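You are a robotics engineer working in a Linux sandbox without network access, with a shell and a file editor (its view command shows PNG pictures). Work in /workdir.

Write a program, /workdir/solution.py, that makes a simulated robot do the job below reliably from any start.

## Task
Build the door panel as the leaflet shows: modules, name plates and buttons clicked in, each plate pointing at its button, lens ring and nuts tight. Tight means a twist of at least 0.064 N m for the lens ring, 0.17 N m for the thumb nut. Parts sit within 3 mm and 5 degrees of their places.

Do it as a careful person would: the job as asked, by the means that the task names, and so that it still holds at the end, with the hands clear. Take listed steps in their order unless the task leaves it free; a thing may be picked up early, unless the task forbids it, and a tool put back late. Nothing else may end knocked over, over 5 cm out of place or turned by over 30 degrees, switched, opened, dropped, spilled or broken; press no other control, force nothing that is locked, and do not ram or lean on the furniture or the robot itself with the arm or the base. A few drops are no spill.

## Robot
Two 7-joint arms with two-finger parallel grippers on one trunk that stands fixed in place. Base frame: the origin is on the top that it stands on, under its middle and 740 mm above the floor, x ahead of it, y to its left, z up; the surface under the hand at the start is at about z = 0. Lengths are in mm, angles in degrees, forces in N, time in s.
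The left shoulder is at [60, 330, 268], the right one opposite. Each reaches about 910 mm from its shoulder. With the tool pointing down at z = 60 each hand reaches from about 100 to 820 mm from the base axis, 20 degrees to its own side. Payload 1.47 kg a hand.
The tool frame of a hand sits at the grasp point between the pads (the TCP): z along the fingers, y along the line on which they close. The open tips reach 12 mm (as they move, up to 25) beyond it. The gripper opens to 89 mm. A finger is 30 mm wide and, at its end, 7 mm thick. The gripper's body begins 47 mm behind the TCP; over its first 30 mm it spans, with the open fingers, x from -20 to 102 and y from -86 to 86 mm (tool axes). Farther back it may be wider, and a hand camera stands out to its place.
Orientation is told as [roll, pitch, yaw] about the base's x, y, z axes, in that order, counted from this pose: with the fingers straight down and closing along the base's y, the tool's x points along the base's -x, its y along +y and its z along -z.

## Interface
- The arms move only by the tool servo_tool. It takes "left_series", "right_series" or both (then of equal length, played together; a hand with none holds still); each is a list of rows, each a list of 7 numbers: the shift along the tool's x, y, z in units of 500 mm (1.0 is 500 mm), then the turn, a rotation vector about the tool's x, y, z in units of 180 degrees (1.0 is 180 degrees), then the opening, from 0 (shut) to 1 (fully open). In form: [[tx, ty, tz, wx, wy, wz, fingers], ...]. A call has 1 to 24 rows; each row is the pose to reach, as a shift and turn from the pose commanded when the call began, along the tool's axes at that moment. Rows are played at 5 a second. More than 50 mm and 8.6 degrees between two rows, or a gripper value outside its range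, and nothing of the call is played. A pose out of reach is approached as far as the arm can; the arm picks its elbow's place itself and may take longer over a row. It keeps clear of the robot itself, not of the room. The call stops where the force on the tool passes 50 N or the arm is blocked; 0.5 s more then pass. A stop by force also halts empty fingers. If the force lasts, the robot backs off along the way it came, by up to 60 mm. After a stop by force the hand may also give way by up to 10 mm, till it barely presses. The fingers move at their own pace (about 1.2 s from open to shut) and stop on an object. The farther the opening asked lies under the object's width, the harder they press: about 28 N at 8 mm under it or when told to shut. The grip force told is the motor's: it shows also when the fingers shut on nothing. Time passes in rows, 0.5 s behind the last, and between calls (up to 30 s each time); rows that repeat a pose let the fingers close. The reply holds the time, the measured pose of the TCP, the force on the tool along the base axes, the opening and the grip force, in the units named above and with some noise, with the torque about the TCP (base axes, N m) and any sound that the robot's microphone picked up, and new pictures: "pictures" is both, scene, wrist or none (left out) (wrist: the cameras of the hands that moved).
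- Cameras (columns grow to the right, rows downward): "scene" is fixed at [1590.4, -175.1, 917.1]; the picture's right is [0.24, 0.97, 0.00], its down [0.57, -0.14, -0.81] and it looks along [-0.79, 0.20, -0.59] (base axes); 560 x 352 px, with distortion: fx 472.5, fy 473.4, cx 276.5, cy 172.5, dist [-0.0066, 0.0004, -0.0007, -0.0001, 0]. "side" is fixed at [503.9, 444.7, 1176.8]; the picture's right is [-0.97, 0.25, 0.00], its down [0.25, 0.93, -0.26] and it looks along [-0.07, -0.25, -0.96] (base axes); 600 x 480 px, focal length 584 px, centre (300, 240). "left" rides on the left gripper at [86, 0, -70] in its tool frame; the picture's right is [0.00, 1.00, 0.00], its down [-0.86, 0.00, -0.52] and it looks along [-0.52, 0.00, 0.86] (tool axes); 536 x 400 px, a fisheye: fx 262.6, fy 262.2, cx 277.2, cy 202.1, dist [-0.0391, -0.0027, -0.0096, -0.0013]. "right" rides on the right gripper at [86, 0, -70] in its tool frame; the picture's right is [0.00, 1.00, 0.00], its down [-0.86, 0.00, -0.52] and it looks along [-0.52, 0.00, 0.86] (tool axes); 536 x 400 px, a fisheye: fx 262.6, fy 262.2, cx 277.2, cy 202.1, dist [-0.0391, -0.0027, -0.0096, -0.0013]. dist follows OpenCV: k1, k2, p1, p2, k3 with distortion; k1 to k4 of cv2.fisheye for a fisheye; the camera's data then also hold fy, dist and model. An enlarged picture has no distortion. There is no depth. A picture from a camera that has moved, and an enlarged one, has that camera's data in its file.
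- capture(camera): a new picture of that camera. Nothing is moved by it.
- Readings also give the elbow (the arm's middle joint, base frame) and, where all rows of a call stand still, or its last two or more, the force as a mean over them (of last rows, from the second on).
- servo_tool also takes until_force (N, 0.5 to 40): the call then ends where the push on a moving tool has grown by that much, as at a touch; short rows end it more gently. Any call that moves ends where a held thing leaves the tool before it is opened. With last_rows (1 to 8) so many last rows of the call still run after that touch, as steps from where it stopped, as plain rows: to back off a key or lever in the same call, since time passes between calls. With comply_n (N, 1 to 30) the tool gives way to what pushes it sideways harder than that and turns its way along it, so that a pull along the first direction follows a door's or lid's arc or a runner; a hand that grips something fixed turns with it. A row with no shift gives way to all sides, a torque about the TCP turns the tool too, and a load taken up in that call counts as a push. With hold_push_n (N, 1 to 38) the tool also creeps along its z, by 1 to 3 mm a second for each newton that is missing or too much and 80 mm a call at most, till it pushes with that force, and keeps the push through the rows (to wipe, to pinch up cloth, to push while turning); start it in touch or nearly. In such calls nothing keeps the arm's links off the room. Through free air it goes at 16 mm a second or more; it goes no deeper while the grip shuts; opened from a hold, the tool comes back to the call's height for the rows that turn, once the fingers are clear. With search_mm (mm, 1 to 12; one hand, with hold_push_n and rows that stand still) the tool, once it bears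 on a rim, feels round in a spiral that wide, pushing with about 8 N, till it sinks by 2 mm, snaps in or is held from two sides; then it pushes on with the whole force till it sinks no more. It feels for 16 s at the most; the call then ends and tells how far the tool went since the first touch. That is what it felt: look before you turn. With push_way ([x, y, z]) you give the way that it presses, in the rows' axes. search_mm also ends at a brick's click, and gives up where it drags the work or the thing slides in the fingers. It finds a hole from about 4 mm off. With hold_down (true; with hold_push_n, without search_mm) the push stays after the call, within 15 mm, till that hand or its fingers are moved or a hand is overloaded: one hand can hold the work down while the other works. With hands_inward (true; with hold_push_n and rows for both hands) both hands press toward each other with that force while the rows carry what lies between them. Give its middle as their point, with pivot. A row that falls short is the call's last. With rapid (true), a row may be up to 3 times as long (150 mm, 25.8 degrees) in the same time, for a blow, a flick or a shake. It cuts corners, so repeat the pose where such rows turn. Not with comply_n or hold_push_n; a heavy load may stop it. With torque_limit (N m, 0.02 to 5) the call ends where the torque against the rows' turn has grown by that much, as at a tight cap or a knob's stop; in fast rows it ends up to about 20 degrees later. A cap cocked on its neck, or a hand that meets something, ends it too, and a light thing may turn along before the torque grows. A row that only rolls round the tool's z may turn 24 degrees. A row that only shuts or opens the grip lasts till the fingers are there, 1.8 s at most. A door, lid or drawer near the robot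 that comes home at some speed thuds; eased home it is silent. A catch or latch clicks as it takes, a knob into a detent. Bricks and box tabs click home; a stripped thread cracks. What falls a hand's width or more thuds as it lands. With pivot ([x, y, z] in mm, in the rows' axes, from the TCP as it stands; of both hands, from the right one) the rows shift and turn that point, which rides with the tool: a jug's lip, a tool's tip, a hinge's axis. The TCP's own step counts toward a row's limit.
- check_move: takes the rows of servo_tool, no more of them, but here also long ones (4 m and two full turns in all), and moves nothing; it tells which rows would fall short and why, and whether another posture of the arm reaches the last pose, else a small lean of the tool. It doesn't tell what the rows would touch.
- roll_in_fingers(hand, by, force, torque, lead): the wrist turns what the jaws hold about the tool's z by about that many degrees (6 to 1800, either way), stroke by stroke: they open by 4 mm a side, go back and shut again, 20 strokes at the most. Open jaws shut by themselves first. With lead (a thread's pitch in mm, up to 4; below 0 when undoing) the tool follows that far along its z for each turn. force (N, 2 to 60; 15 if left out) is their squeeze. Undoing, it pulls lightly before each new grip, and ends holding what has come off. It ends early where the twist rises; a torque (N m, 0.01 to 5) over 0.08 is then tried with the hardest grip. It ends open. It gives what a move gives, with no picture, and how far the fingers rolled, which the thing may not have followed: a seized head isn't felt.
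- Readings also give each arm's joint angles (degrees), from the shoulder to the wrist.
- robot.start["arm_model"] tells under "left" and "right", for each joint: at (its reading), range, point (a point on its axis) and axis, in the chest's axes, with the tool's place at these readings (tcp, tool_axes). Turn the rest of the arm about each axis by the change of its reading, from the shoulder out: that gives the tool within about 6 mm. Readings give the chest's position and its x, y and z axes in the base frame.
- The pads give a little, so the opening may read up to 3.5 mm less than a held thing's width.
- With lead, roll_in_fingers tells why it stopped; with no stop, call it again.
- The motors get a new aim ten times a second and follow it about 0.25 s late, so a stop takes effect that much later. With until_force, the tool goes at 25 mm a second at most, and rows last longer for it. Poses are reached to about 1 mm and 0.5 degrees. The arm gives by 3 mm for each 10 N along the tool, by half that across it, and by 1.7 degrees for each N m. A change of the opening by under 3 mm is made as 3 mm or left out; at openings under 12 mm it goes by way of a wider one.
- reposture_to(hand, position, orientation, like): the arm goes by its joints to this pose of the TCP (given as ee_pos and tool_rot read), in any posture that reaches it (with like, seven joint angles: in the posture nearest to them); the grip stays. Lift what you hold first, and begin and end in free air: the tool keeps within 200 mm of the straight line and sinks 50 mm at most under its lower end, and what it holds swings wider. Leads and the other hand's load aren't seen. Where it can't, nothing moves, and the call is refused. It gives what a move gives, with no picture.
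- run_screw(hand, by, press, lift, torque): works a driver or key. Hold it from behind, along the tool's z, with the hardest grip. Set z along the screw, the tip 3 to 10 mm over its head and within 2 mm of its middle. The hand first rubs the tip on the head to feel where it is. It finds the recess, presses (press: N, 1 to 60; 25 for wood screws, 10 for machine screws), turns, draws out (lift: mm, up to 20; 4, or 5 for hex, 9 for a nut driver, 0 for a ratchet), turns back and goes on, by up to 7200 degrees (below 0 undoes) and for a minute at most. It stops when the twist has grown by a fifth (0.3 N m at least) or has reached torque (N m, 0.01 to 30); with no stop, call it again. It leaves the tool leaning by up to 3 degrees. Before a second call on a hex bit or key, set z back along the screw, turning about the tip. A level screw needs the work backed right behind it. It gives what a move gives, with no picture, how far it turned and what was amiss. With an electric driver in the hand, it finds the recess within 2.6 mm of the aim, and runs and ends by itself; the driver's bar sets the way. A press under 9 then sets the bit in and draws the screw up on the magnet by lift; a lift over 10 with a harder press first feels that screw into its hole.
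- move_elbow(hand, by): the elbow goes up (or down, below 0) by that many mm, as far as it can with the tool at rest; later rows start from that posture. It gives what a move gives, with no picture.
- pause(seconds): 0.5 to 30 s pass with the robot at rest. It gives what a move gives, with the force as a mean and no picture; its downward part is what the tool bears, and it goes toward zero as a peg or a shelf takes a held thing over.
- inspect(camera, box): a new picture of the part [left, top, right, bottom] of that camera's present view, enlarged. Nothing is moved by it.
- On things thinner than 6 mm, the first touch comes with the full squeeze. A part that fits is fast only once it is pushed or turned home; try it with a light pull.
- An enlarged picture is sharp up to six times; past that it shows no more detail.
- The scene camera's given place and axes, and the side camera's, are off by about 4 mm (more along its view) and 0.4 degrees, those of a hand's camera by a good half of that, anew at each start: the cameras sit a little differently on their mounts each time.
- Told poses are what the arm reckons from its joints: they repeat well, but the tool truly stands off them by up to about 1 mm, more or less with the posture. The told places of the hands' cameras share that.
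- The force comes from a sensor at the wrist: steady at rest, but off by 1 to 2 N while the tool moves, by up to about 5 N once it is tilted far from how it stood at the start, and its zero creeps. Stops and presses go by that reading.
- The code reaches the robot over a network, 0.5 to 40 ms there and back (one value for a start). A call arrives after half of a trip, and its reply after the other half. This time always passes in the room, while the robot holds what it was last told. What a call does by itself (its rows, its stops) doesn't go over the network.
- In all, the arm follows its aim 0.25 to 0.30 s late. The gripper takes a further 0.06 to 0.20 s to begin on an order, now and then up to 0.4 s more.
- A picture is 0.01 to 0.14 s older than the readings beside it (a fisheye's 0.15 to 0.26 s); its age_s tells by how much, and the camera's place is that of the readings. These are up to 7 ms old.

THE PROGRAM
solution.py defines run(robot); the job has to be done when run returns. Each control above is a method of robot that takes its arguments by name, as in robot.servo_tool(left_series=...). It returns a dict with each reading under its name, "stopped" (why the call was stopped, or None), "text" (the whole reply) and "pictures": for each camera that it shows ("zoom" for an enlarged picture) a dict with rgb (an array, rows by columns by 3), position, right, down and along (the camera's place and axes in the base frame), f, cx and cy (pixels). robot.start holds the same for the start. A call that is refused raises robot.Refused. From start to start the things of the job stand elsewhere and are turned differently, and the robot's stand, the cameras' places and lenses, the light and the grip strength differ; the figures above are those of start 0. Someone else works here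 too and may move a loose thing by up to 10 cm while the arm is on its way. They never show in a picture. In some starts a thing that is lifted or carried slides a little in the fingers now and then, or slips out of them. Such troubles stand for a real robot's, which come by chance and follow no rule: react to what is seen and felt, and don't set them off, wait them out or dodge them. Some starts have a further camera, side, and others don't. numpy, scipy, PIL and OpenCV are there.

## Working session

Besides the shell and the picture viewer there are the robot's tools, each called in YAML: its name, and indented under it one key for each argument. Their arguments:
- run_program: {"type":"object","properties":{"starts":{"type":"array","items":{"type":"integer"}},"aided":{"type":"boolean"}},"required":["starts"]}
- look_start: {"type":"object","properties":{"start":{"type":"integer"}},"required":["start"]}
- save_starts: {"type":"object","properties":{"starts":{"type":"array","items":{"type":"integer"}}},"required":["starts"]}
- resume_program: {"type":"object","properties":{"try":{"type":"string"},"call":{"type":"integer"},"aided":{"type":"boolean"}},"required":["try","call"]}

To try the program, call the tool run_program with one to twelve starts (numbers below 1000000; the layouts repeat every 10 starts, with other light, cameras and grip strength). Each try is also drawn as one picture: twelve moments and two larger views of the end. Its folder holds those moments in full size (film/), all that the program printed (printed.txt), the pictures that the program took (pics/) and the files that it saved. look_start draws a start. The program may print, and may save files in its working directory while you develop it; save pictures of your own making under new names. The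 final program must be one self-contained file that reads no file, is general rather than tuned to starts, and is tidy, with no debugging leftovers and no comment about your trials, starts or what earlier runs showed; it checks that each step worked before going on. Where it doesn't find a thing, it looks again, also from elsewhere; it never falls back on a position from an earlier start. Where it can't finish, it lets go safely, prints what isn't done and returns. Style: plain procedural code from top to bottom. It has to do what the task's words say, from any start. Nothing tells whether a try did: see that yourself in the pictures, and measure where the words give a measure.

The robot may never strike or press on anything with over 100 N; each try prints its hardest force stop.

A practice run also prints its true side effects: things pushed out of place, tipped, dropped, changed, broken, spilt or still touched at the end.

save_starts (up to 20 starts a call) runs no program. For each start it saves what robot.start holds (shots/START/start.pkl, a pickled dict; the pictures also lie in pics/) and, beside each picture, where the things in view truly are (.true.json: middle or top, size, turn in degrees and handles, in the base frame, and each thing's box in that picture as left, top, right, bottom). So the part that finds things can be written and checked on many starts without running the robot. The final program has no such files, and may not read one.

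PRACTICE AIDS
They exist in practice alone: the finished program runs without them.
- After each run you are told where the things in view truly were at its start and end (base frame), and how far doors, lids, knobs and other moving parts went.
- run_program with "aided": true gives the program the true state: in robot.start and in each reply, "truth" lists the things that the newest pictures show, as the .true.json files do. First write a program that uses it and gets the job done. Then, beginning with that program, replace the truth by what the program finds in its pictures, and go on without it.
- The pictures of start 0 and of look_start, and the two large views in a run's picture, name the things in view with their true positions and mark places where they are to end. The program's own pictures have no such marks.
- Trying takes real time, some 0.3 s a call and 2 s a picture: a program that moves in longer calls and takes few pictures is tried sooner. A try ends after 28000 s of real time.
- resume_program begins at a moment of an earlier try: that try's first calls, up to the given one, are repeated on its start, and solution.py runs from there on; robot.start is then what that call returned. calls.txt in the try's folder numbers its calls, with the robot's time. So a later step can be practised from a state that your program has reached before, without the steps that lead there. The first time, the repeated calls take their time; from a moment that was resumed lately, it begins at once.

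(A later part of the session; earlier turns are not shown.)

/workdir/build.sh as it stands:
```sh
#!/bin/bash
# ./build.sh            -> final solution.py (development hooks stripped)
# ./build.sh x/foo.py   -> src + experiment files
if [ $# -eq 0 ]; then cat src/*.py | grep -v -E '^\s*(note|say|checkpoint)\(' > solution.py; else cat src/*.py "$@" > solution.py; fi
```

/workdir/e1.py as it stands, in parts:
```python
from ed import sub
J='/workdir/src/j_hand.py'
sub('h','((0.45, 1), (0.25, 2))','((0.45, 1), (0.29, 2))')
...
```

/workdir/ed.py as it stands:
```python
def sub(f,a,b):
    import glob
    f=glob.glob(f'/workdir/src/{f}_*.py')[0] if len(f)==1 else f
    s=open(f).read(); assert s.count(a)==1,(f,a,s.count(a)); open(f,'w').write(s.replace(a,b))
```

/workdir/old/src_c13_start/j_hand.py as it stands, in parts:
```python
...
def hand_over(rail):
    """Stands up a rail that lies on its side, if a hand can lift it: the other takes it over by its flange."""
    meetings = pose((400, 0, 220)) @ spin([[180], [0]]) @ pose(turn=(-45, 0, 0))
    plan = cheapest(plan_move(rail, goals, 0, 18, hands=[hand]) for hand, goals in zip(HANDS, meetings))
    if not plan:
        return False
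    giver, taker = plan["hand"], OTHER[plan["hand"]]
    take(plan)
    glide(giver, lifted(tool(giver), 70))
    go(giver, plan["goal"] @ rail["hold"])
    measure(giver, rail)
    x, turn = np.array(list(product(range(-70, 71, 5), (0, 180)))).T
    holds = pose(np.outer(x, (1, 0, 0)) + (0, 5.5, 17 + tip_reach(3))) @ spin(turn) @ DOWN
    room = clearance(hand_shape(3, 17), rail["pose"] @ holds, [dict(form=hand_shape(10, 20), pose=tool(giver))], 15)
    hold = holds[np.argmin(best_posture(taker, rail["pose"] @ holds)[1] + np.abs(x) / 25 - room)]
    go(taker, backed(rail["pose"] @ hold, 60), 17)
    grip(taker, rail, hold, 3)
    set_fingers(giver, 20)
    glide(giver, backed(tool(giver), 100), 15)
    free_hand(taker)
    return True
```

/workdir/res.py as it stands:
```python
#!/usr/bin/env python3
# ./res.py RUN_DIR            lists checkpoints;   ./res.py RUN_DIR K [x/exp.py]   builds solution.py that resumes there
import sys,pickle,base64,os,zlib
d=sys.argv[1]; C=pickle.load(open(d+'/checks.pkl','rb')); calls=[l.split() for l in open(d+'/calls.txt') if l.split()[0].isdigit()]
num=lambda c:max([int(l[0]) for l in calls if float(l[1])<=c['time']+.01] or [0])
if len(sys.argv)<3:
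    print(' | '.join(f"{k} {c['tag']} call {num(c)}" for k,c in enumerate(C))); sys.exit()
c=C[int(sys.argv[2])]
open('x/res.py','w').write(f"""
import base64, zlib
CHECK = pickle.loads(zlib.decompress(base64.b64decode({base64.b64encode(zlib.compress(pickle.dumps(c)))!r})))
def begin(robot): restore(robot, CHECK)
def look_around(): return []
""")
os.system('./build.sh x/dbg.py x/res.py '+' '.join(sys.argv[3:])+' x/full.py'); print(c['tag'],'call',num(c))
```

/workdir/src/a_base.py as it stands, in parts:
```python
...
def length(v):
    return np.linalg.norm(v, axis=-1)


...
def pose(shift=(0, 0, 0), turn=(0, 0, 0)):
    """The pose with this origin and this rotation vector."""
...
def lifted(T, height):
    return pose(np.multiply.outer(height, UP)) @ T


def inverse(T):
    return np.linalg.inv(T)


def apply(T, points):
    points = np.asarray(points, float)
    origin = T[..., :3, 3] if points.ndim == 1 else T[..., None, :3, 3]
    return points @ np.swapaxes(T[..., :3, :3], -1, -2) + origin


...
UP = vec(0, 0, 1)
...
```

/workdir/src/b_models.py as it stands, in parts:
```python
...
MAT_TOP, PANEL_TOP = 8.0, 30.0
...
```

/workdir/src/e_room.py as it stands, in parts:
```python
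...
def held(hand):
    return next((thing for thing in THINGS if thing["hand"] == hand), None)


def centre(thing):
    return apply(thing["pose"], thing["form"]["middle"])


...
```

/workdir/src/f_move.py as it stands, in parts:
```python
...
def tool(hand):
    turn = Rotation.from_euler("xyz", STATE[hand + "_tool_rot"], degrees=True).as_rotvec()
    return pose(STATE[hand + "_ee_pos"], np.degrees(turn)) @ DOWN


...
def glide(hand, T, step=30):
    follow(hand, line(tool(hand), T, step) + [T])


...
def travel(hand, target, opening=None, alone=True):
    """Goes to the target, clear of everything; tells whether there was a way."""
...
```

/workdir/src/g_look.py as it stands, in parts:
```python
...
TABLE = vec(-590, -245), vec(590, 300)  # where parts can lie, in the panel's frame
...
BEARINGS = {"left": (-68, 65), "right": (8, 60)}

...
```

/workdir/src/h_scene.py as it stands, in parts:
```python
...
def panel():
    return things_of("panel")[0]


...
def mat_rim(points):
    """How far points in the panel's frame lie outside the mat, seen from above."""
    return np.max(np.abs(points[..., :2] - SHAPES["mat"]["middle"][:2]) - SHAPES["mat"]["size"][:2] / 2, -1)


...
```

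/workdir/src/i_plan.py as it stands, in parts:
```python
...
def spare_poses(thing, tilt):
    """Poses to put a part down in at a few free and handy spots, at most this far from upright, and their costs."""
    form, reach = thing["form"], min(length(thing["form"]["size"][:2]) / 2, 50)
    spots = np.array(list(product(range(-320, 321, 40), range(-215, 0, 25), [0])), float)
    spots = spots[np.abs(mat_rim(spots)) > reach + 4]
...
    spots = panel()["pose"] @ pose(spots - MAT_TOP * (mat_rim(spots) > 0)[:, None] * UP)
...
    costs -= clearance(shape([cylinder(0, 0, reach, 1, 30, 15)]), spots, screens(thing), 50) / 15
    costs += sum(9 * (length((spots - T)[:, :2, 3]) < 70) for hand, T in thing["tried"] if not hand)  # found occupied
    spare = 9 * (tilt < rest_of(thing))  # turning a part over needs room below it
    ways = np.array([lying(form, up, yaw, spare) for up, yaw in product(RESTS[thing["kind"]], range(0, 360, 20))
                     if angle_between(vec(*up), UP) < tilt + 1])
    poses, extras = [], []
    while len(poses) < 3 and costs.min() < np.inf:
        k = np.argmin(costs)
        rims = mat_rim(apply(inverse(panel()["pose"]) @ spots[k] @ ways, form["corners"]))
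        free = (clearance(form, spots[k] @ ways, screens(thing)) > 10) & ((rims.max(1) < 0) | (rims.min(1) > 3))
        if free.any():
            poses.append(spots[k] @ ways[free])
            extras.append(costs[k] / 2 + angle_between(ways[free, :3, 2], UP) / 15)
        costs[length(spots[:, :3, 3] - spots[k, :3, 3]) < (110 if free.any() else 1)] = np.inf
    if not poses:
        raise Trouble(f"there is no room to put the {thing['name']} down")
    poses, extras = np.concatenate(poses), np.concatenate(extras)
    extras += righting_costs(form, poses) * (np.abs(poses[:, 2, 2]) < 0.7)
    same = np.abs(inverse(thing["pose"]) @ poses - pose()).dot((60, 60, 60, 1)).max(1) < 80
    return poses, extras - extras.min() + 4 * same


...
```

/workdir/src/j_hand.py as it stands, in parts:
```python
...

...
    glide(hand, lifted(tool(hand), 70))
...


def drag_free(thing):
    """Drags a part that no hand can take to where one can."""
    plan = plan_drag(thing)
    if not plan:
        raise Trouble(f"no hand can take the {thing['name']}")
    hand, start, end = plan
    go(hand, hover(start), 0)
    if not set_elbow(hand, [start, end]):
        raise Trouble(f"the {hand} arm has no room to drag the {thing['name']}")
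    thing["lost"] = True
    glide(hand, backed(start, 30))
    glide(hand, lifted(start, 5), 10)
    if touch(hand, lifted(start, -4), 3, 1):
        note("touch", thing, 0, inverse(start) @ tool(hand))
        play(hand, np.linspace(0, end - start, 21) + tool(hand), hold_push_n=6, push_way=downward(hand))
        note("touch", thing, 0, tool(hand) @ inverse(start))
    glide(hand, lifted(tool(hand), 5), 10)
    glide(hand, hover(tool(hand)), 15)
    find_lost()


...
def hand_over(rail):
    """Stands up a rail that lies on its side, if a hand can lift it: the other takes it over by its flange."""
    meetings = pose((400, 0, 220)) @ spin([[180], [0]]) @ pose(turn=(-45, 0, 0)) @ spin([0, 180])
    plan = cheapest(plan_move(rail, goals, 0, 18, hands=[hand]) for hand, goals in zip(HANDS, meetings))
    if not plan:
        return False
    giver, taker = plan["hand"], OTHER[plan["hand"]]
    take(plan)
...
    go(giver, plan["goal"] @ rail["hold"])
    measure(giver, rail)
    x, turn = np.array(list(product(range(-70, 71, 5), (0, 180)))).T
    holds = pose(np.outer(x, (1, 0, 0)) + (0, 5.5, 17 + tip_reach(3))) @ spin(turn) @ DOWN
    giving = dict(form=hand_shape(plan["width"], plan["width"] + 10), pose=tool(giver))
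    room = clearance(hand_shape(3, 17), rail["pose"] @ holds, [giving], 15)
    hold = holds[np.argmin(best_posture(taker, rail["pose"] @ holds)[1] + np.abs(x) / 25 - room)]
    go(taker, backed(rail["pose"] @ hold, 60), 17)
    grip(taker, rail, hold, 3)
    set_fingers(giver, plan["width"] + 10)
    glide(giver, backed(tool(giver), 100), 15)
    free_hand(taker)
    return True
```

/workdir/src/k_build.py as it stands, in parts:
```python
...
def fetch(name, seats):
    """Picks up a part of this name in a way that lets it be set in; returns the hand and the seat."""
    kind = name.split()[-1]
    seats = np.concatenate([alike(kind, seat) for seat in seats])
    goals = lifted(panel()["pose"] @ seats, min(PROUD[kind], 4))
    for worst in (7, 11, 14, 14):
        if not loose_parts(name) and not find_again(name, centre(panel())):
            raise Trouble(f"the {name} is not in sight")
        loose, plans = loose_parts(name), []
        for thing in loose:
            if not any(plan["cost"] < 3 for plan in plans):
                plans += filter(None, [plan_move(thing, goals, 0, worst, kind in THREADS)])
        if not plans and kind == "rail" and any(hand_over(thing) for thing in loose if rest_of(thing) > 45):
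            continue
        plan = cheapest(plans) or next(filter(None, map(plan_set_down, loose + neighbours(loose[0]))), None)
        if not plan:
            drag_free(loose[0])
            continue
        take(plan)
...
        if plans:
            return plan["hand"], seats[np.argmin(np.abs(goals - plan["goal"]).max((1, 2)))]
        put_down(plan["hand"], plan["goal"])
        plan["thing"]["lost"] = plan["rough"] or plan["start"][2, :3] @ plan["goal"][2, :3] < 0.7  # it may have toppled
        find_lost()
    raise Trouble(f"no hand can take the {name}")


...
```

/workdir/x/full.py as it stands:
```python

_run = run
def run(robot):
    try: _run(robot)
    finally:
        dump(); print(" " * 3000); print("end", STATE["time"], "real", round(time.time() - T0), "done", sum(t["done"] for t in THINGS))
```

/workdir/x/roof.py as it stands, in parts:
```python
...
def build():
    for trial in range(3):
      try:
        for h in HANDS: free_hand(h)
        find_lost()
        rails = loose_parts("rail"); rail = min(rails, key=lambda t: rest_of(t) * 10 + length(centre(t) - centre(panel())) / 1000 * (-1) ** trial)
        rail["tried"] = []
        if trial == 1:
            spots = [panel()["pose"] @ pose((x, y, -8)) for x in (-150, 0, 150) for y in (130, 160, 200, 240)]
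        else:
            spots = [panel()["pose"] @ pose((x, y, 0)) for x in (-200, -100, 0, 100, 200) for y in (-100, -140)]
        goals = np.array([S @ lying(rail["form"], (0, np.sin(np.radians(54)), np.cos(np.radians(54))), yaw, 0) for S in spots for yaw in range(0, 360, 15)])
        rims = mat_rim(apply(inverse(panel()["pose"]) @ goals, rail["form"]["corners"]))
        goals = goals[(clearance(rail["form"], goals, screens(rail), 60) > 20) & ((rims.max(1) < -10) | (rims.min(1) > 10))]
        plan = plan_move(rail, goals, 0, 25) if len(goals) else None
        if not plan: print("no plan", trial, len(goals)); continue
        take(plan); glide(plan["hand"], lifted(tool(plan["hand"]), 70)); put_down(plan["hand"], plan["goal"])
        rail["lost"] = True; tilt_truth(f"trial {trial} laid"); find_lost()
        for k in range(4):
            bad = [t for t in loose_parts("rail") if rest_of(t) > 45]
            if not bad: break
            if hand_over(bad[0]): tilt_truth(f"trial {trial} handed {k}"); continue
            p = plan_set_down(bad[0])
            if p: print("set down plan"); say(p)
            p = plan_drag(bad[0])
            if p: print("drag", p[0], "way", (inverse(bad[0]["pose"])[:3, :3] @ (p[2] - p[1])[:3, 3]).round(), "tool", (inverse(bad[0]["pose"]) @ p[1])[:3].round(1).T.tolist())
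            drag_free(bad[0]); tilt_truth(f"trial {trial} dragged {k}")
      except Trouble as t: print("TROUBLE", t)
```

```bash
cd /workdir; grep -n "0.79" src/b_models.py; python3 - <<'E'
from ed import sub
sub('src/j_hand.py','''def drag_free(thing):''','''def lift_out(hand):
    """Lifts the held part and brings it in from the table's edge, over which it could fall."""
    glide(hand, lifted(tool(hand), 70))
    x, y, _ = apply(inverse(panel()["pose"]), centre(held(hand)))
    if y < SAFE_Y - 10:
        inward = panel()["pose"][:3, :3] @ (np.clip(-x, y - SAFE_Y, SAFE_Y - y), SAFE_Y - y, 0)
        travel(hand, pose(inward) @ tool(hand))


def drag_free(thing):''')
sub('src/j_hand.py','''    glide(giver, lifted(tool(giver), 70))
''','''    lift_out(giver)
''')
sub('k','''        glide(plan["hand"], lifted(tool(plan["hand"]), 70))
''','''        lift_out(plan["hand"])
''')
sub('src/g_look.py','''BEARINGS = {''','''SAFE_Y = -110  # what is dropped at this y of the panel's frame stays on the table
BEARINGS = {''')
sub('i','''    spots = panel()["pose"] @ pose(spots - MAT_TOP * (mat_rim(spots) > 0)[:, None] * UP)
    costs = length(spots[:, :3, 3] - 0.6 * centre(panel()) - 0.4 * centre(thing)) / 200
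''','''    costs = np.maximum(SAFE_Y - 20 - spots[:, 1], 0) / 40
    spots = panel()["pose"] @ pose(spots - MAT_TOP * (mat_rim(spots) > 0)[:, None] * UP)
    costs += length(spots[:, :3, 3] - 0.6 * centre(panel()) - 0.4 * centre(thing)) / 200
''')
E
git -C /workdir status 2>/dev/null | head -3; ./build.sh x/dbg.py x/full.py; cat t86.py | head -30; time python3 t35.py 9 2 2>&1 | tail -20
```

```text
180:    ring=[UP, SIDES[0]], button=[UP, -UP, SIDES[0]], nut=[UP, -UP, SIDES[0], (0.79, 0, 0.62)], panel=[UP],
# where slipped parts came to lie, in the panel frame
import pickle,sys,re,numpy as np,glob
for d in sys.argv[1:]:
    L=[l for l in open(d+'/printed.txt') if l.strip() and 'refused' not in l]
    if not any('slipped' in l for l in L): continue
    S=pickle.load(open(d+'/shots.pkl','rb')); P=[T for n,k,T,h in S[-1]['things'] if k=='panel'][0]; loc=lambda p:(np.linalg.inv(P)@np.r_[p,1])[:3].round().astype(int)
    t=0
    for l in L:
        m=re.match(r'\s+(\d+) (\D+?) -?[\d.]+ d',l)
        if m: t=int(m[1]); last=m[2]
        m=re.search(r'the ([a-z ]+) slipped',l)
        if m:
            key=m[1].replace(' plate',' name'); b=max((s for s in S if s['time']<t and 'confirm' in s['tag']),key=lambda s:s['time'])
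            A=[x for x in b['truth'] if key in x['name']]; a=min(A,key=lambda x:np.linalg.norm(np.array(x['centre'][:2])-b['pose'][0][:2]))
            old=[x['centre'] for s in S if s['time']<=t for x in (s['truth'] or []) if key in x['name']]
            new=[x for s in S if t<s['time']<t+60 for x in (s['truth'] or []) if key in x['name'] and min(np.linalg.norm(np.subtract(x['centre'],o)) for o in old)>2]
            print(d[5:],key,last,'from',loc(a['centre']),'to',new and (loc(new[0]['centre']).tolist(),new[0]['tilt']),new and int(np.linalg.norm(np.subtract(new[0]['centre'],a['centre'])[:2])))
== 9
  sim 751 calls 279 cpu 48
== 2
  sim 692 calls 241 cpu 39
real	1m27.923s
user	1m25.512s
sys	0m2.477s
```

```bash
cd /workdir
./res.py runs/043_start150 16; ls runs | tail -3
```

```text
nut call 751
043_start156
043_start157
043_start159
```

resume_program:
  try: "043_start150"
  call: 751
  aided: true

```text
start 150: the program ran to its end; ended at 1761 s after 125 calls; force stops 0; side effects: none; picture: runs/044_start150/film.png
truly, at the start (base frame, mm): side rail middle [494.0, 70.0, 23.0], turned 135.0 degrees; end block middle [174.0, 449.0, 10.0], turned -173.0 degrees; side rail middle [603.0, 110.0, 20.0], turned 147.0 degrees; end block middle [403.0, 329.0, 10.0], turned -125.0 degrees; camera module middle [550.0, -263.0, 24.0], turned -177.0 degrees; speaker module middle [724.0, -294.0, 19.0], turned 144.0 degrees; reader module middle [625.0, -130.0, 23.0], turned 138.0 degrees; lens ring middle [718.0, -204.0, 14.0], turned 111.0 degrees; white name plate middle [146.0, 178.0, 16.0], turned 90.0 degrees; call button middle [300.0, 153.0, 16.0], turned 153.0 degrees; yellow name plate middle [237.0, 131.0, 16.0], turned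 135.0 degrees; call button middle [244.0, 186.0, 16.0], turned 96.0 degrees; green name plate middle [85.0, 6.0, 8.0], turned 23.0 degrees; call button middle [167.0, 259.0, 16.0], turned -46.0 degrees; thumb nut middle [211.0, 317.0, 16.0], turned -88.0 degrees; thumb nut middle [236.0, 356.0, 16.0], turned 149.0 degrees
truly, at the end (base frame, mm): side rail middle [400.0, -26.0, 53.0], turned 135.0 degrees; end block middle [523.0, -100.0, 48.0], turned -45.0 degrees; side rail middle [450.0, 24.0, 53.0], turned -45.0 degrees; end block middle [326.0, 97.0, 48.0], turned 136.0 degrees; camera module middle [496.0, -72.0, 38.0], turned 134.0 degrees; speaker module middle [459.0, -35.0, 35.0], turned 135.0 degrees; reader module middle [428.0, -4.0, 35.0], turned 135.0 degrees; lens ring middle [496.0, -72.0, 56.0], turned 44.0 degrees; white name plate middle [405.0, 34.0, 46.0], turned 135.0 degrees; call button middle [385.0, 14.0, 46.0], turned 66.0 degrees; yellow name plate middle [381.0, 58.0, 46.0], turned 135.0 degrees; call button middle [337.0, 62.0, 46.0], turned -31.0 degrees; green name plate middle [357.0, 82.0, 46.0], turned 135.0 degrees; call button middle [361.0, 38.0, 46.0], turned -15.0 degrees; thumb nut middle [322.0, 101.0, 66.0], turned -128.0 degrees; thumb nut middle [526.0, -102.0, 66.0], turned -122.0 degrees
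                                                                                                                                                                                                                                                                                                                                                                                                                                                                                                                                                                                                                                                                                                                                                                                                                                                                                                                                                                                                                                                                                                                                                                                                                                                                                                                                                                                                                                                                                                                                                                                                                                                                                                                                                                                                                                                                                                                                                                                                                                                                                                                                                                                                                                                                                                                                                                                                                                                                                                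                                                                      
end 1761.4 real 2220 done 16
```

```bash
cd /workdir; ./lg.py runs/044_start150 | cut -c1-170 | tail -12; ./build.sh x/dbg.py x/full.py; cp solution.py old/sol_045.py; grep -c "CHECK = " solution.py; df -h /workdir | tail -1
```

```text
   1437 nut 0.35 d[481.3 157.6 13.3] r[-76.7 13.5 159.6]
nut t=1437 right c2.7 w23 A[ 50 636 41 -19 -10 -62] B[ 45 606 47 30 0 -90]
   1462 confirm 0.33 d[ 0. -0.1 1.1] r[-0.6 0. 0. ]
   1528 nut 0.49 d[477.2 109.7 8. ] r[ -0. 0. 123.]
nut t=1528 left c0.8 w23 A[ -28 472 38 0 0 -107] B[-43 635 92 0 0 -92] +S R274.0 R163.0
end 1761.4 real 2220 done 16
0
/dev/vda        252G   13G   69G  16% /
```

run_program:
  starts: [160,161,162,163,164,165,166,167,168,169]
  aided: true

```text
start 160: the program ran to its end; ended at 1590 s after 820 calls; force stops 0; side effects: none; picture: runs/045_start160/film.png
truly, at the start (base frame, mm): side rail middle [494.0, 70.0, 23.0], turned 135.0 degrees; end block middle [174.0, 449.0, 10.0], turned -173.0 degrees; side rail middle [603.0, 110.0, 20.0], turned 147.0 degrees; end block middle [403.0, 329.0, 10.0], turned -125.0 degrees; camera module middle [550.0, -263.0, 24.0], turned -177.0 degrees; speaker module middle [724.0, -294.0, 19.0], turned 144.0 degrees; reader module middle [625.0, -130.0, 23.0], turned 138.0 degrees; lens ring middle [718.0, -204.0, 14.0], turned 111.0 degrees; white name plate middle [146.0, 178.0, 16.0], turned 90.0 degrees; call button middle [300.0, 153.0, 16.0], turned 153.0 degrees; yellow name plate middle [237.0, 131.0, 16.0], turned 135.0 degrees; call button middle [244.0, 186.0, 16.0], turned 96.0 degrees; green name plate middle [85.0, 6.0, 8.0], turned 23.0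 degrees; call button middle [167.0, 259.0, 16.0], turned -46.0 degrees; thumb nut middle [211.0, 317.0, 16.0], turned -88.0 degrees; thumb nut middle [236.0, 356.0, 16.0], turned 149.0 degrees
truly, at the end (base frame, mm): side rail middle [399.0, -26.0, 53.0], turned 135.0 degrees; end block middle [326.0, 98.0, 48.0], turned 135.0 degrees; side rail middle [449.0, 24.0, 53.0], turned -45.0 degrees; end block middle [523.0, -100.0, 48.0], turned -44.0 degrees; camera module middle [496.0, -72.0, 38.0], turned 134.0 degrees; speaker module middle [459.0, -35.0, 35.0], turned 135.0 degrees; reader module middle [427.0, -4.0, 35.0], turned -45.0 degrees; lens ring middle [496.0, -72.0, 56.0], turned 69.0 degrees; white name plate middle [405.0, 34.0, 46.0], turned 135.0 degrees; call button middle [361.0, 38.0, 46.0], turned 85.0 degrees; yellow name plate middle [381.0, 58.0, 46.0], turned 136.0 degrees; call button middle [385.0, 14.0, 46.0], turned 116.0 degrees; green name plate middle [357.0, 82.0, 46.0], turned 135.0 degrees; call button middle [337.0, 62.0, 46.0], turned 49.0 degrees; thumb nut middle [322.0, 101.0, 66.0], turned -123.0 degrees; thumb nut middle [526.0, -102.0, 66.0], turned 67.0 degrees
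                                                                                                                                                                                                                                                                                                                                                                                                                                                                                                                                                                                                                                                                                                                                                                                                                                                                                                                                                                                                                                                                                                                                                                                                                                                                                                                                                                                                                                                                                                                                                                                                                                                                                                                                                                                                                                                                                                                                                                                                                                                                                                                                                                                                                                                                                                                                                                                                                                                                                                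                                                                      
end 1589.7 real 3068 done 16

start 161: the program ran to its end; ended at 1702 s after 894 calls; force stops 0; side effects: none; picture: runs/045_start161/film.png
truly, at the start (base frame, mm): side rail middle [494.0, 70.0, 23.0], turned 135.0 degrees; end block middle [410.0, 304.0, 16.0], turned 123.0 degrees; side rail middle [610.0, 71.0, 23.0], turned -26.0 degrees; end block middle [291.0, 303.0, 18.0], turned 135.0 degrees; camera module middle [580.0, -191.0, 26.0], turned 135.0 degrees; speaker module middle [500.0, -300.0, 15.0], turned 2.0 degrees; reader module middle [641.0, -120.0, 23.0], turned -149.0 degrees; lens ring middle [701.0, -214.0, 14.0], turned -59.0 degrees; white name plate middle [65.0, 210.0, 9.0], turned 65.0 degrees; call button middle [290.0, 167.0, 16.0], turned 42.0 degrees; yellow name plate middle [237.0, 131.0, 16.0], turned 135.0 degrees; call button middle [243.0, 257.0, 16.0], turned -54.0 degrees; green name plate middle [194.0, 173.0, 16.0], turned 135.0 degrees; call button middle [151.0, 269.0, 16.0], turned -112.0 degrees; thumb nut middle [228.0, 313.0, 16.0], turned -117.0 degrees; thumb nut middle [258.0, 415.0, 11.0], turned -141.0 degrees
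truly, at the end (base frame, mm): side rail middle [399.0, -25.0, 53.0], turned 135.0 degrees; end block middle [523.0, -99.0, 48.0], turned -45.0 degrees; side rail middle [450.0, 25.0, 53.0], turned -45.0 degrees; end block middle [326.0, 98.0, 48.0], turned 135.0 degrees; camera module middle [496.0, -72.0, 38.0], turned 134.0 degrees; speaker module middle [459.0, -35.0, 35.0], turned -45.0 degrees; reader module middle [428.0, -4.0, 35.0], turned 135.0 degrees; lens ring middle [496.0, -72.0, 56.0], turned -47.0 degrees; white name plate middle [405.0, 34.0, 46.0], turned 134.0 degrees; call button middle [361.0, 38.0, 46.0], turned -36.0 degrees; yellow name plate middle [381.0, 58.0, 46.0], turned 134.0 degrees; call button middle [337.0, 62.0, 46.0], turned -37.0 degrees; green name plate middle [357.0, 82.0, 46.0], turned 135.0 degrees; call button middle [385.0, 14.0, 46.0], turned -11.0 degrees; thumb nut middle [323.0, 101.0, 66.0], turned 156.0 degrees; thumb nut middle [526.0, -102.0, 66.0], turned -69.0 degrees
                                                                                                                                                                                                                                                                                                                                                                                                                                                                                                                                                                                                                                                                                                                                                                                                                                                                                                                                                                                                                                                                                                                                                                                                                                                                                                                                                                                                            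                                                                                                                                                                                                                                                                                                                                                                                                                                                                                                                                                                                                                                                                                                                                                                                                                                                                                                                                                                                                                                                                                                                                                          
end 1702.2 real 2950 done 16

start 162: the program ran to its end; ended at 1511 s after 746 calls; force stops 0; side effects: none; picture: runs/045_start162/film.png
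truly, at the start (base frame, mm): side rail middle [494.0, 70.0, 23.0], turned 135.0 degrees; end block middle [477.0, 153.0, 18.0], turned -142.0 degrees; side rail middle [649.0, 69.0, 15.0], turned -40.0 degrees; end block middle [291.0, 303.0, 18.0], turned 135.0 degrees; camera module middle [578.0, -223.0, 26.0], turned -39.0 degrees; speaker module middle [608.0, -330.0, 20.0], turned 145.0 degrees; reader module middle [697.0, -91.0, 23.0], turned -168.0 degrees; lens ring middle [693.0, -198.0, 14.0], turned 25.0 degrees; white name plate middle [105.0, 186.0, 13.0], turned 90.0 degrees; call button middle [283.0, 177.0, 16.0], turned 135.0 degrees; yellow name plate middle [237.0, 131.0, 16.0], turned 135.0 degrees; call button middle [240.0, 219.0, 16.0], turned 135.0 degrees; green name plate middle [194.0, 173.0, 16.0], turned 135.0 degrees; call button middle [163.0, 258.0, 16.0], turned 59.0 degrees; thumb nut middle [201.0, 324.0, 16.0], turned 128.0 degrees; thumb nut middle [391.0, 310.0, 9.0], turned -63.0 degrees
truly, at the end (base frame, mm): side rail middle [400.0, -25.0, 53.0], turned 135.0 degrees; end block middle [523.0, -98.0, 48.0], turned -45.0 degrees; side rail middle [449.0, 24.0, 53.0], turned -45.0 degrees; end block middle [325.0, 98.0, 48.0], turned 135.0 degrees; camera module middle [496.0, -72.0, 38.0], turned -46.0 degrees; speaker module middle [459.0, -35.0, 35.0], turned 135.0 degrees; reader module middle [427.0, -4.0, 35.0], turned 135.0 degrees; lens ring middle [496.0, -72.0, 56.0], turned 18.0 degrees; white name plate middle [405.0, 34.0, 46.0], turned 135.0 degrees; call button middle [361.0, 39.0, 46.0], turned 132.0 degrees; yellow name plate middle [381.0, 58.0, 46.0], turned 135.0 degrees; call button middle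 [385.0, 14.0, 46.0], turned 138.0 degrees; green name plate middle [357.0, 82.0, 46.0], turned 135.0 degrees; call button middle [337.0, 63.0, 46.0], turned 166.0 degrees; thumb nut middle [322.0, 102.0, 66.0], turned 21.0 degrees; thumb nut middle [526.0, -102.0, 66.0], turned 66.0 degrees
                                                                                                                                                                                                                                                                                                                                                                                                                                                                                                                                                                                                                                                                                                                                                                                                                                                                                                                                                                                                                                                                                                                                                                                                                                                                                                                                                                                                                                                                                                                                                                                                                                                                                                                                                                                                                                                                                                                                                                                                                                                                                                                                                                                           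                                                                                                                                                                                                                                                                                                                                                                           
end 1510.8 real 2974 done 16

start 163: the program ran to its end; ended at 1552 s after 765 calls; force stops 0; side effects: none; picture: runs/045_start163/film.png
truly, at the start (base frame, mm): side rail middle [582.0, 101.0, 15.0], turned 139.0 degrees; end block middle [247.0, 413.0, 10.0], turned 46.0 degrees; side rail middle [482.0, 53.0, 23.0], turned 107.0 degrees; end block middle [412.0, 227.0, 16.0], turned 124.0 degrees; camera module middle [552.0, -286.0, 26.0], turned 154.0 degrees; speaker module middle [592.0, -369.0, 21.0], turned -137.0 degrees; reader module middle [645.0, -102.0, 23.0], turned -176.0 degrees; lens ring middle [671.0, -196.0, 14.0], turned -54.0 degrees; white name plate middle [53.0, 157.0, 9.0], turned 146.0 degrees; call button middle [272.0, 146.0, 16.0], turned -51.0 degrees; yellow name plate middle [202.0, 95.0, 16.0], turned 135.0 degrees; call button middle [206.0, 156.0, 16.0], turned -38.0 degrees; green name plate middle [159.0, 138.0, 16.0], turned 135.0 degrees; call button middle [160.0, 191.0, 16.0], turned -155.0 degrees; thumb nut middle [216.0, 255.0, 16.0], turned 10.0 degrees; thumb nut middle [199.0, 354.0, 9.0], turned -68.0 degrees
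truly, at the end (base frame, mm): side rail middle [414.0, -11.0, 53.0], turned -45.0 degrees; end block middle [290.0, 63.0, 48.0], turned 135.0 degrees; side rail middle [364.0, -61.0, 53.0], turned 135.0 degrees; end block middle [488.0, -134.0, 48.0], turned -45.0 degrees; camera module middle [461.0, -107.0, 38.0], turned 134.0 degrees; speaker module middle [424.0, -70.0, 35.0], turned -44.0 degrees; reader module middle [392.0, -39.0, 35.0], turned 135.0 degrees; lens ring middle [461.0, -107.0, 56.0], turned 123.0 degrees; white name plate middle [369.0, -1.0, 46.0], turned 135.0 degrees; call button middle [302.0, 27.0, 46.0], turned -54.0 degrees; yellow name plate middle [345.0, 23.0, 46.0], turned 135.0 degrees; call button middle [326.0, 3.0, 46.0], turned -15.0 degrees; green name plate middle [321.0, 47.0, 46.0], turned 134.0 degrees; call button middle [350.0, -21.0, 46.0], turned 68.0 degrees; thumb nut middle [287.0, 66.0, 66.0], turned 122.0 degrees; thumb nut middle [491.0, -137.0, 66.0], turned 102.0 degrees
                                                                                                                                                                                                                                                                                                                                                                                                                                                                                                                                                                                                                                                                                                                                                                                                                                                                                                                                                                                                                                                                                                                                                                                                                                                                                                                                                                                                         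                                                                                                                                                                                                                                                                                                                                                                                                                                                                                                                                                                                                                                                                                                                                                                                                                                                                                                                                                                                                                                                                                                                                                             
end 1552.4 real 3082 done 16

start 164: the program ran to its end; ended at 1483 s after 739 calls; force stops 0; side effects: none; picture: runs/045_start164/film.png
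truly, at the start (base frame, mm): side rail middle [494.0, 0.0, 23.0], turned 135.0 degrees; end block middle [416.0, 234.0, 10.0], turned 46.0 degrees; side rail middle [611.0, 17.0, 21.0], turned 127.0 degrees; end block middle [307.0, 275.0, 18.0], turned -82.0 degrees; camera module middle [578.0, -311.0, 26.0], turned -149.0 degrees; speaker module middle [484.0, -431.0, 15.0], turned -71.0 degrees; reader module middle [647.0, -148.0, 23.0], turned -81.0 degrees; lens ring middle [708.0, -224.0, 14.0], turned -55.0 degrees; white name plate middle [67.0, 72.0, 8.0], turned -141.0 degrees; call button middle [294.0, 132.0, 16.0], turned 146.0 degrees; yellow name plate middle [237.0, 60.0, 16.0], turned 135.0 degrees; call button middle [252.0, 153.0, 16.0], turned -149.0 degrees; green name plate middle [194.0, 103.0, 16.0], turned 135.0 degrees; call button middle [166.0, 200.0, 16.0], turned 14.0 degrees; thumb nut middle [210.0, 264.0, 16.0], turned -96.0 degrees; thumb nut middle [182.0, 314.0, 8.0], turned -31.0 degrees
truly, at the end (base frame, mm): side rail middle [399.0, -96.0, 53.0], turned 135.0 degrees; end block middle [326.0, 28.0, 48.0], turned 135.0 degrees; side rail middle [449.0, -47.0, 53.0], turned -45.0 degrees; end block middle [523.0, -169.0, 48.0], turned -45.0 degrees; camera module middle [496.0, -143.0, 38.0], turned 135.0 degrees; speaker module middle [459.0, -106.0, 35.0], turned -45.0 degrees; reader module middle [427.0, -75.0, 35.0], turned -45.0 degrees; lens ring middle [496.0, -143.0, 56.0], turned 141.0 degrees; white name plate middle [405.0, -37.0, 46.0], turned 135.0 degrees; call button middle [337.0, -8.0, 46.0], turned 29.0 degrees; yellow name plate middle [381.0, -13.0, 46.0], turned 135.0 degrees; call button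 middle [361.0, -32.0, 46.0], turned -155.0 degrees; green name plate middle [357.0, 11.0, 46.0], turned 135.0 degrees; call button middle [385.0, -56.0, 46.0], turned 88.0 degrees; thumb nut middle [322.0, 31.0, 66.0], turned 133.0 degrees; thumb nut middle [526.0, -173.0, 66.0], turned -38.0 degrees
                                                                                                                                                                                                                                                                                                                                                                                                                                                                                                                                                                                                                                                                                                                                                                                                                                                                                                                                                                                                                                                                                                                                                                                                                                                                                                                                                                                                                                                                                                                                                                                                                                                                                                                                                                                                                                                                                                                                                                                                                                                                                                                                                                                 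                                                                                                                                                                                                                                                                                                                                                                                     
end 1483.4 real 3019 done 16

start 165: the program ran to its end; ended at 1632 s after 829 calls; force stops 0; side effects: none; picture: runs/045_start165/film.png
truly, at the start (base frame, mm): side rail middle [421.0, 149.0, 23.0], turned -54.0 degrees; end block middle [441.0, 266.0, 16.0], turned 133.0 degrees; side rail middle [541.0, 124.0, 23.0], turned -40.0 degrees; end block middle [212.0, 454.0, 10.0], turned 86.0 degrees; camera module middle [531.0, -320.0, 18.0], turned 139.0 degrees; speaker module middle [684.0, -264.0, 23.0], turned -127.0 degrees; reader module middle [662.0, -113.0, 23.0], turned 132.0 degrees; lens ring middle [728.0, -177.0, 14.0], turned 135.0 degrees; white name plate middle [126.0, 209.0, 16.0], turned 32.0 degrees; call button middle [285.0, 230.0, 16.0], turned -9.0 degrees; yellow name plate middle [237.0, 131.0, 16.0], turned 135.0 degrees; call button middle [240.0, 219.0, 16.0], turned 135.0 degrees; green name plate middle [165.0, 185.0, 16.0], turned -68.0 degrees; call button middle [223.0, 266.0, 16.0], turned 148.0 degrees; thumb nut middle [223.0, 329.0, 16.0], turned 135.0 degrees; thumb nut middle [308.0, 420.0, 8.0], turned -113.0 degrees
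truly, at the end (base frame, mm): side rail middle [399.0, -25.0, 53.0], turned 135.0 degrees; end block middle [523.0, -100.0, 48.0], turned -45.0 degrees; side rail middle [449.0, 25.0, 53.0], turned -45.0 degrees; end block middle [326.0, 98.0, 48.0], turned 135.0 degrees; camera module middle [496.0, -72.0, 38.0], turned 134.0 degrees; speaker module middle [459.0, -35.0, 35.0], turned 135.0 degrees; reader module middle [427.0, -4.0, 35.0], turned 135.0 degrees; lens ring middle [496.0, -72.0, 56.0], turned 71.0 degrees; white name plate middle [405.0, 34.0, 46.0], turned 136.0 degrees; call button middle [385.0, 15.0, 46.0], turned -13.0 degrees; yellow name plate middle [381.0, 58.0, 46.0], turned 136.0 degrees; call button middle [361.0, 39.0, 46.0], turned 51.0 degrees; green name plate middle [357.0, 83.0, 46.0], turned 135.0 degrees; call button middle [337.0, 63.0, 46.0], turned 144.0 degrees; thumb nut middle [526.0, -102.0, 66.0], turned 146.0 degrees; thumb nut middle [323.0, 102.0, 66.0], turned -126.0 degrees
                                                                                                                                                                                                                                                                                                                                                                                                                                                                                                                                                                                                                                                                                                                                                                                                                                                                                                                                                                                                                                                                                                                                                                                                                                                                                                                                                                                                            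                                                                                                                                                                                                                                                                                                                                                                                                                                                                                                                                                                                                                                                                                                                                                                                                                                                                                                                                                                                                                                                                                                                                                          
end 1631.6 real 3195 done 16

start 166: the program ran to its end; ended at 1404 s after 713 calls; force stops 0; side effects: none; picture: runs/045_start166/film.png
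truly, at the start (base frame, mm): side rail middle [333.0, 146.0, 23.0], turned 138.0 degrees; end block middle [350.0, 321.0, 10.0], turned -137.0 degrees; side rail middle [641.0, -44.0, 23.0], turned -76.0 degrees; end block middle [500.0, 155.0, 13.0], turned -146.0 degrees; camera module middle [458.0, -393.0, 18.0], turned -147.0 degrees; speaker module middle [791.0, -363.0, 15.0], turned -176.0 degrees; reader module middle [640.0, -227.0, 23.0], turned 91.0 degrees; lens ring middle [728.0, -247.0, 14.0], turned 135.0 degrees; white name plate middle [139.0, 145.0, 16.0], turned -43.0 degrees; call button middle [283.0, 106.0, 16.0], turned 135.0 degrees; yellow name plate middle [237.0, 60.0, 16.0], turned 135.0 degrees; call button middle [240.0, 149.0, 16.0], turned 135.0 degrees; green name plate middle [182.0, 93.0, 16.0], turned -103.0 degrees; call button middle [180.0, 208.0, 16.0], turned -148.0 degrees; thumb nut middle [223.0, 258.0, 16.0], turned 135.0 degrees; thumb nut middle [196.0, 317.0, 8.0], turned 117.0 degrees
truly, at the end (base frame, mm): side rail middle [400.0, -96.0, 53.0], turned 135.0 degrees; end block middle [524.0, -170.0, 48.0], turned -45.0 degrees; side rail middle [449.0, -47.0, 53.0], turned -45.0 degrees; end block middle [326.0, 27.0, 48.0], turned 135.0 degrees; camera module middle [496.0, -143.0, 38.0], turned -46.0 degrees; speaker module middle [459.0, -106.0, 35.0], turned 135.0 degrees; reader module middle [428.0, -75.0, 35.0], turned -45.0 degrees; lens ring middle [496.0, -143.0, 56.0], turned -142.0 degrees; white name plate middle [405.0, -37.0, 46.0], turned 135.0 degrees; call button middle [385.0, -56.0, 46.0], turned 138.0 degrees; yellow name plate middle [381.0, -13.0, 46.0], turned 135.0 degrees;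 call button middle [337.0, -8.0, 46.0], turned 91.0 degrees; green name plate middle [357.0, 11.0, 46.0], turned 135.0 degrees; call button middle [361.0, -32.0, 46.0], turned -106.0 degrees; thumb nut middle [323.0, 31.0, 66.0], turned -109.0 degrees; thumb nut middle [526.0, -173.0, 66.0], turned 19.0 degrees
                                                                                                                                                                                                                                                                                                                                                                                                                                                                                                                                                                                                                                                                                                                                                                                                                                                                                                                                                                                                                                                                                                                                                                                                                                                                                                                                                                                                                                                                                                                                                                                                                                                                                                                                                                                                                                                                                                                                                                                                                                                                                                                                                                      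                                                                                                                                                                                                                                                                                                                                                                                                
end 1403.8 real 2765 done 16

start 167: the program ran to its end; ended at 1544 s after 736 calls; force stops 0; side effects: none; picture: runs/045_start167/film.png
truly, at the start (base frame, mm): side rail middle [494.0, 70.0, 23.0], turned 135.0 degrees; end block middle [444.0, 246.0, 18.0], turned -61.0 degrees; side rail middle [572.0, 110.0, 23.0], turned 112.0 degrees; end block middle [291.0, 303.0, 18.0], turned 135.0 degrees; camera module middle [580.0, -191.0, 26.0], turned 135.0 degrees; speaker module middle [635.0, -242.0, 23.0], turned -100.0 degrees; reader module middle [753.0, -88.0, 23.0], turned 122.0 degrees; lens ring middle [690.0, -161.0, 14.0], turned 45.0 degrees; white name plate middle [69.0, 124.0, 8.0], turned 36.0 degrees; call button middle [271.0, 182.0, 16.0], turned -165.0 degrees; yellow name plate middle [293.0, 141.0, 16.0], turned -70.0 degrees; call button middle [240.0, 219.0, 16.0], turned 135.0 degrees; green name plate middle [182.0, 182.0, 16.0], turned 63.0 degrees; call button middle [203.0, 291.0, 16.0], turned -154.0 degrees; thumb nut middle [221.0, 344.0, 16.0], turned 45.0 degrees; thumb nut middle [243.0, 382.0, 16.0], turned -15.0 degrees
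truly, at the end (base frame, mm): side rail middle [449.0, 25.0, 53.0], turned -45.0 degrees; end block middle [326.0, 98.0, 48.0], turned 135.0 degrees; side rail middle [399.0, -25.0, 53.0], turned 135.0 degrees; end block middle [522.0, -99.0, 48.0], turned -45.0 degrees; camera module middle [496.0, -72.0, 38.0], turned 134.0 degrees; speaker module middle [459.0, -35.0, 35.0], turned 135.0 degrees; reader module middle [428.0, -4.0, 35.0], turned -45.0 degrees; lens ring middle [496.0, -72.0, 56.0], turned 69.0 degrees; white name plate middle [405.0, 34.0, 46.0], turned 135.0 degrees; call button middle [385.0, 15.0, 46.0], turned -138.0 degrees; yellow name plate middle [381.0, 58.0, 46.0], turned 135.0 degrees; call button middle [361.0, 39.0, 46.0], turned 109.0 degrees; green name plate middle [357.0, 82.0, 46.0], turned 136.0 degrees; call button middle [337.0, 63.0, 46.0], turned -177.0 degrees; thumb nut middle [322.0, 102.0, 66.0], turned -56.0 degrees; thumb nut middle [526.0, -102.0, 66.0], turned 165.0 degrees
                                                                                                                                                                                                                                                                                                                                                                                                                                                                                                                                                                                                                                                                                                                                                                                                                                                                                                                                                                                                                                                                                                                                                                                                                                                                                                                                                                                                           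                                                                                                                                                                                                                                                                                                                                                                                                                                                                                                                                                                                                                                                                                                                                                                                                                                                                                                                                                                                                                                                                                                                                                           
end 1544.3 real 2901 done 16

start 168: the program ran to its end; ended at 385 s after 244 calls; force stops 0; side effects: none; picture: runs/045_start168/film.png
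truly, at the start (base frame, mm): side rail middle [733.0, -108.0, 23.0], turned 134.0 degrees; end block middle [398.0, 270.0, 18.0], turned 36.0 degrees; side rail middle [804.0, -55.0, 7.0], turned -45.0 degrees; end block middle [25.0, 134.0, 10.0], turned 43.0 degrees; camera module middle [588.0, -265.0, 26.0], turned -108.0 degrees; speaker module middle [654.0, -258.0, 23.0], turned 137.0 degrees; reader module middle [661.0, -109.0, 23.0], turned 135.0 degrees; lens ring middle [711.0, -164.0, 14.0], turned 44.0 degrees; white name plate middle [106.0, 48.0, 8.0], turned -45.0 degrees; call button middle [280.0, 199.0, 16.0], turned 14.0 degrees; yellow name plate middle [237.0, 131.0, 16.0], turned 135.0 degrees; call button middle [240.0, 219.0, 16.0], turned 135.0 degrees; green name plate middle [194.0, 173.0, 16.0], turned 135.0 degrees; call button middle [167.0, 280.0, 16.0], turned -35.0 degrees; thumb nut middle [212.0, 332.0, 16.0], turned -137.0 degrees; thumb nut middle [245.0, 421.0, 8.0], turned -88.0 degrees
truly, at the end (base frame, mm): side rail middle [733.0, -108.0, 23.0], turned 134.0 degrees; end block middle [398.0, 270.0, 18.0], turned 36.0 degrees; side rail middle [804.0, -55.0, 7.0], turned -45.0 degrees; end block middle [25.0, 134.0, 10.0], turned 43.0 degrees; camera module middle [588.0, -265.0, 26.0], turned -108.0 degrees; speaker module middle [654.0, -258.0, 23.0], turned 137.0 degrees; reader module middle [661.0, -109.0, 23.0], turned 135.0 degrees; lens ring middle [711.0, -164.0, 14.0], turned 44.0 degrees; white name plate middle [106.0, 48.0, 8.0], turned -45.0 degrees; call button middle [280.0, 199.0, 16.0], turned 14.0 degrees; yellow name plate middle [237.0, 131.0, 16.0], turned 135.0 degrees; call button middle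 [240.0, 219.0, 16.0], turned 135.0 degrees; green name plate middle [194.0, 173.0, 16.0], turned 135.0 degrees; call button middle [167.0, 280.0, 16.0], turned -35.0 degrees; thumb nut middle [212.0, 332.0, 16.0], turned -137.0 degrees; thumb nut middle [245.0, 421.0, 8.0], turned -88.0 degrees
                                                                                                                                                                                                                                                                                                                                                                                                                                                                                                                                                                                                                                                                                                                                                                                                                                                                                                                                                                                                                                                                                                                                                                                                                                                                                                                                                                                                                                                                                                                                                                                                                                                                                                                                                                                                                                                                                                                                                                                                                                                                                                                                                                                       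                                                                                                                                                                                                                                                                                                                                                                                 
end 385.3 real 1214 done 0

start 169: the program ran to its end; ended at 1510 s after 716 calls; force stops 0; side effects: none; picture: runs/045_start169/film.png
truly, at the start (base frame, mm): side rail middle [494.0, 0.0, 23.0], turned 135.0 degrees; end block middle [403.0, 152.0, 18.0], turned -57.0 degrees; side rail middle [634.0, 16.0, 20.0], turned -60.0 degrees; end block middle [375.0, 252.0, 17.0], turned 167.0 degrees; camera module middle [601.0, -271.0, 26.0], turned -95.0 degrees; speaker module middle [685.0, -437.0, 15.0], turned -50.0 degrees; reader module middle [749.0, -152.0, 23.0], turned -77.0 degrees; lens ring middle [716.0, -257.0, 14.0], turned 22.0 degrees; white name plate middle [101.0, 193.0, 12.0], turned 77.0 degrees; call button middle [285.0, 127.0, 16.0], turned -154.0 degrees; yellow name plate middle [237.0, 60.0, 16.0], turned 135.0 degrees; call button middle [220.0, 161.0, 16.0], turned -171.0 degrees; green name plate middle [103.0, -15.0, 8.0], turned -16.0 degrees; call button middle [193.0, 221.0, 16.0], turned -114.0 degrees; thumb nut middle [223.0, 258.0, 16.0], turned 135.0 degrees; thumb nut middle [207.0, 390.0, 8.0], turned 118.0 degrees
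truly, at the end (base frame, mm): side rail middle [399.0, -96.0, 53.0], turned 135.0 degrees; end block middle [326.0, 27.0, 48.0], turned 135.0 degrees; side rail middle [449.0, -47.0, 53.0], turned -45.0 degrees; end block middle [524.0, -170.0, 48.0], turned -45.0 degrees; camera module middle [496.0, -143.0, 38.0], turned 134.0 degrees; speaker module middle [459.0, -106.0, 35.0], turned -45.0 degrees; reader module middle [427.0, -75.0, 35.0], turned 135.0 degrees; lens ring middle [496.0, -143.0, 56.0], turned 77.0 degrees; white name plate middle [405.0, -37.0, 46.0], turned 135.0 degrees; call button middle [337.0, -8.0, 46.0], turned 94.0 degrees; yellow name plate middle [381.0, -13.0, 46.0], turned 134.0 degrees; call button middle [385.0, -56.0, 46.0], turned -155.0 degrees; green name plate middle [357.0, 11.0, 46.0], turned 135.0 degrees; call button middle [361.0, -32.0, 46.0], turned 111.0 degrees; thumb nut middle [322.0, 31.0, 66.0], turned 59.0 degrees; thumb nut middle [526.0, -173.0, 66.0], turned 54.0 degrees
                                                                                                                                                                                                                                                                                                                                                                                                                                                                                                                                                                                                                                                                                                                                                                                                                                                                                                                                                                                                                                                                                                                                                                                                                                                                                                                                                                                                      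                                                                                                                                                                                                                                                                                                                                                                                                                                                                                                                                                                                                                                                                                                                                                                                                                                                                                                                                                                                                                                                                                                                                                                
end 1510.2 real 2929 done 16
```

```bash
cd /workdir; ./lg.py runs/045_start168 | cut -c1-200 | tail -50
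```

```text
   160 leaflet 0.54 d[-2.2 2.4 -3.3] r[-0.1 0.1 -0.7]
   274 rail 0.58 d[ 733.7 -107.4 9. ] r[ -0.2 -0.9 133.9]
   274 camera 0.52 d[ 588. -264.5 8.4] r[ -0.1 -0.1 -107.6]
   274 block 0.52 d[401.4 274.2 7.3] r[-0. 1.5 36.3]
   274 speaker 0.51 d[ 654. -257.7 8. ] r[ -0. 0. 136.9]
   274 block 0.49 d[ 28.8 138.2 0. ] r[-0. 0. 43.2]
   319 reader 0.71 d[ 661. -109.1 8. ] r[ -0. 0. -45.]
   319 rail 0.39 d[793.6 -65.3 7.4] r[ 38. 90.9 107.6]
Giving up: the right hand finds no free way. Parts not in place: camera, speaker, reader, ring, white plate, yellow plate, green plate, button, button, button, rail, rail
end 385.3 real 1214 done 0
```

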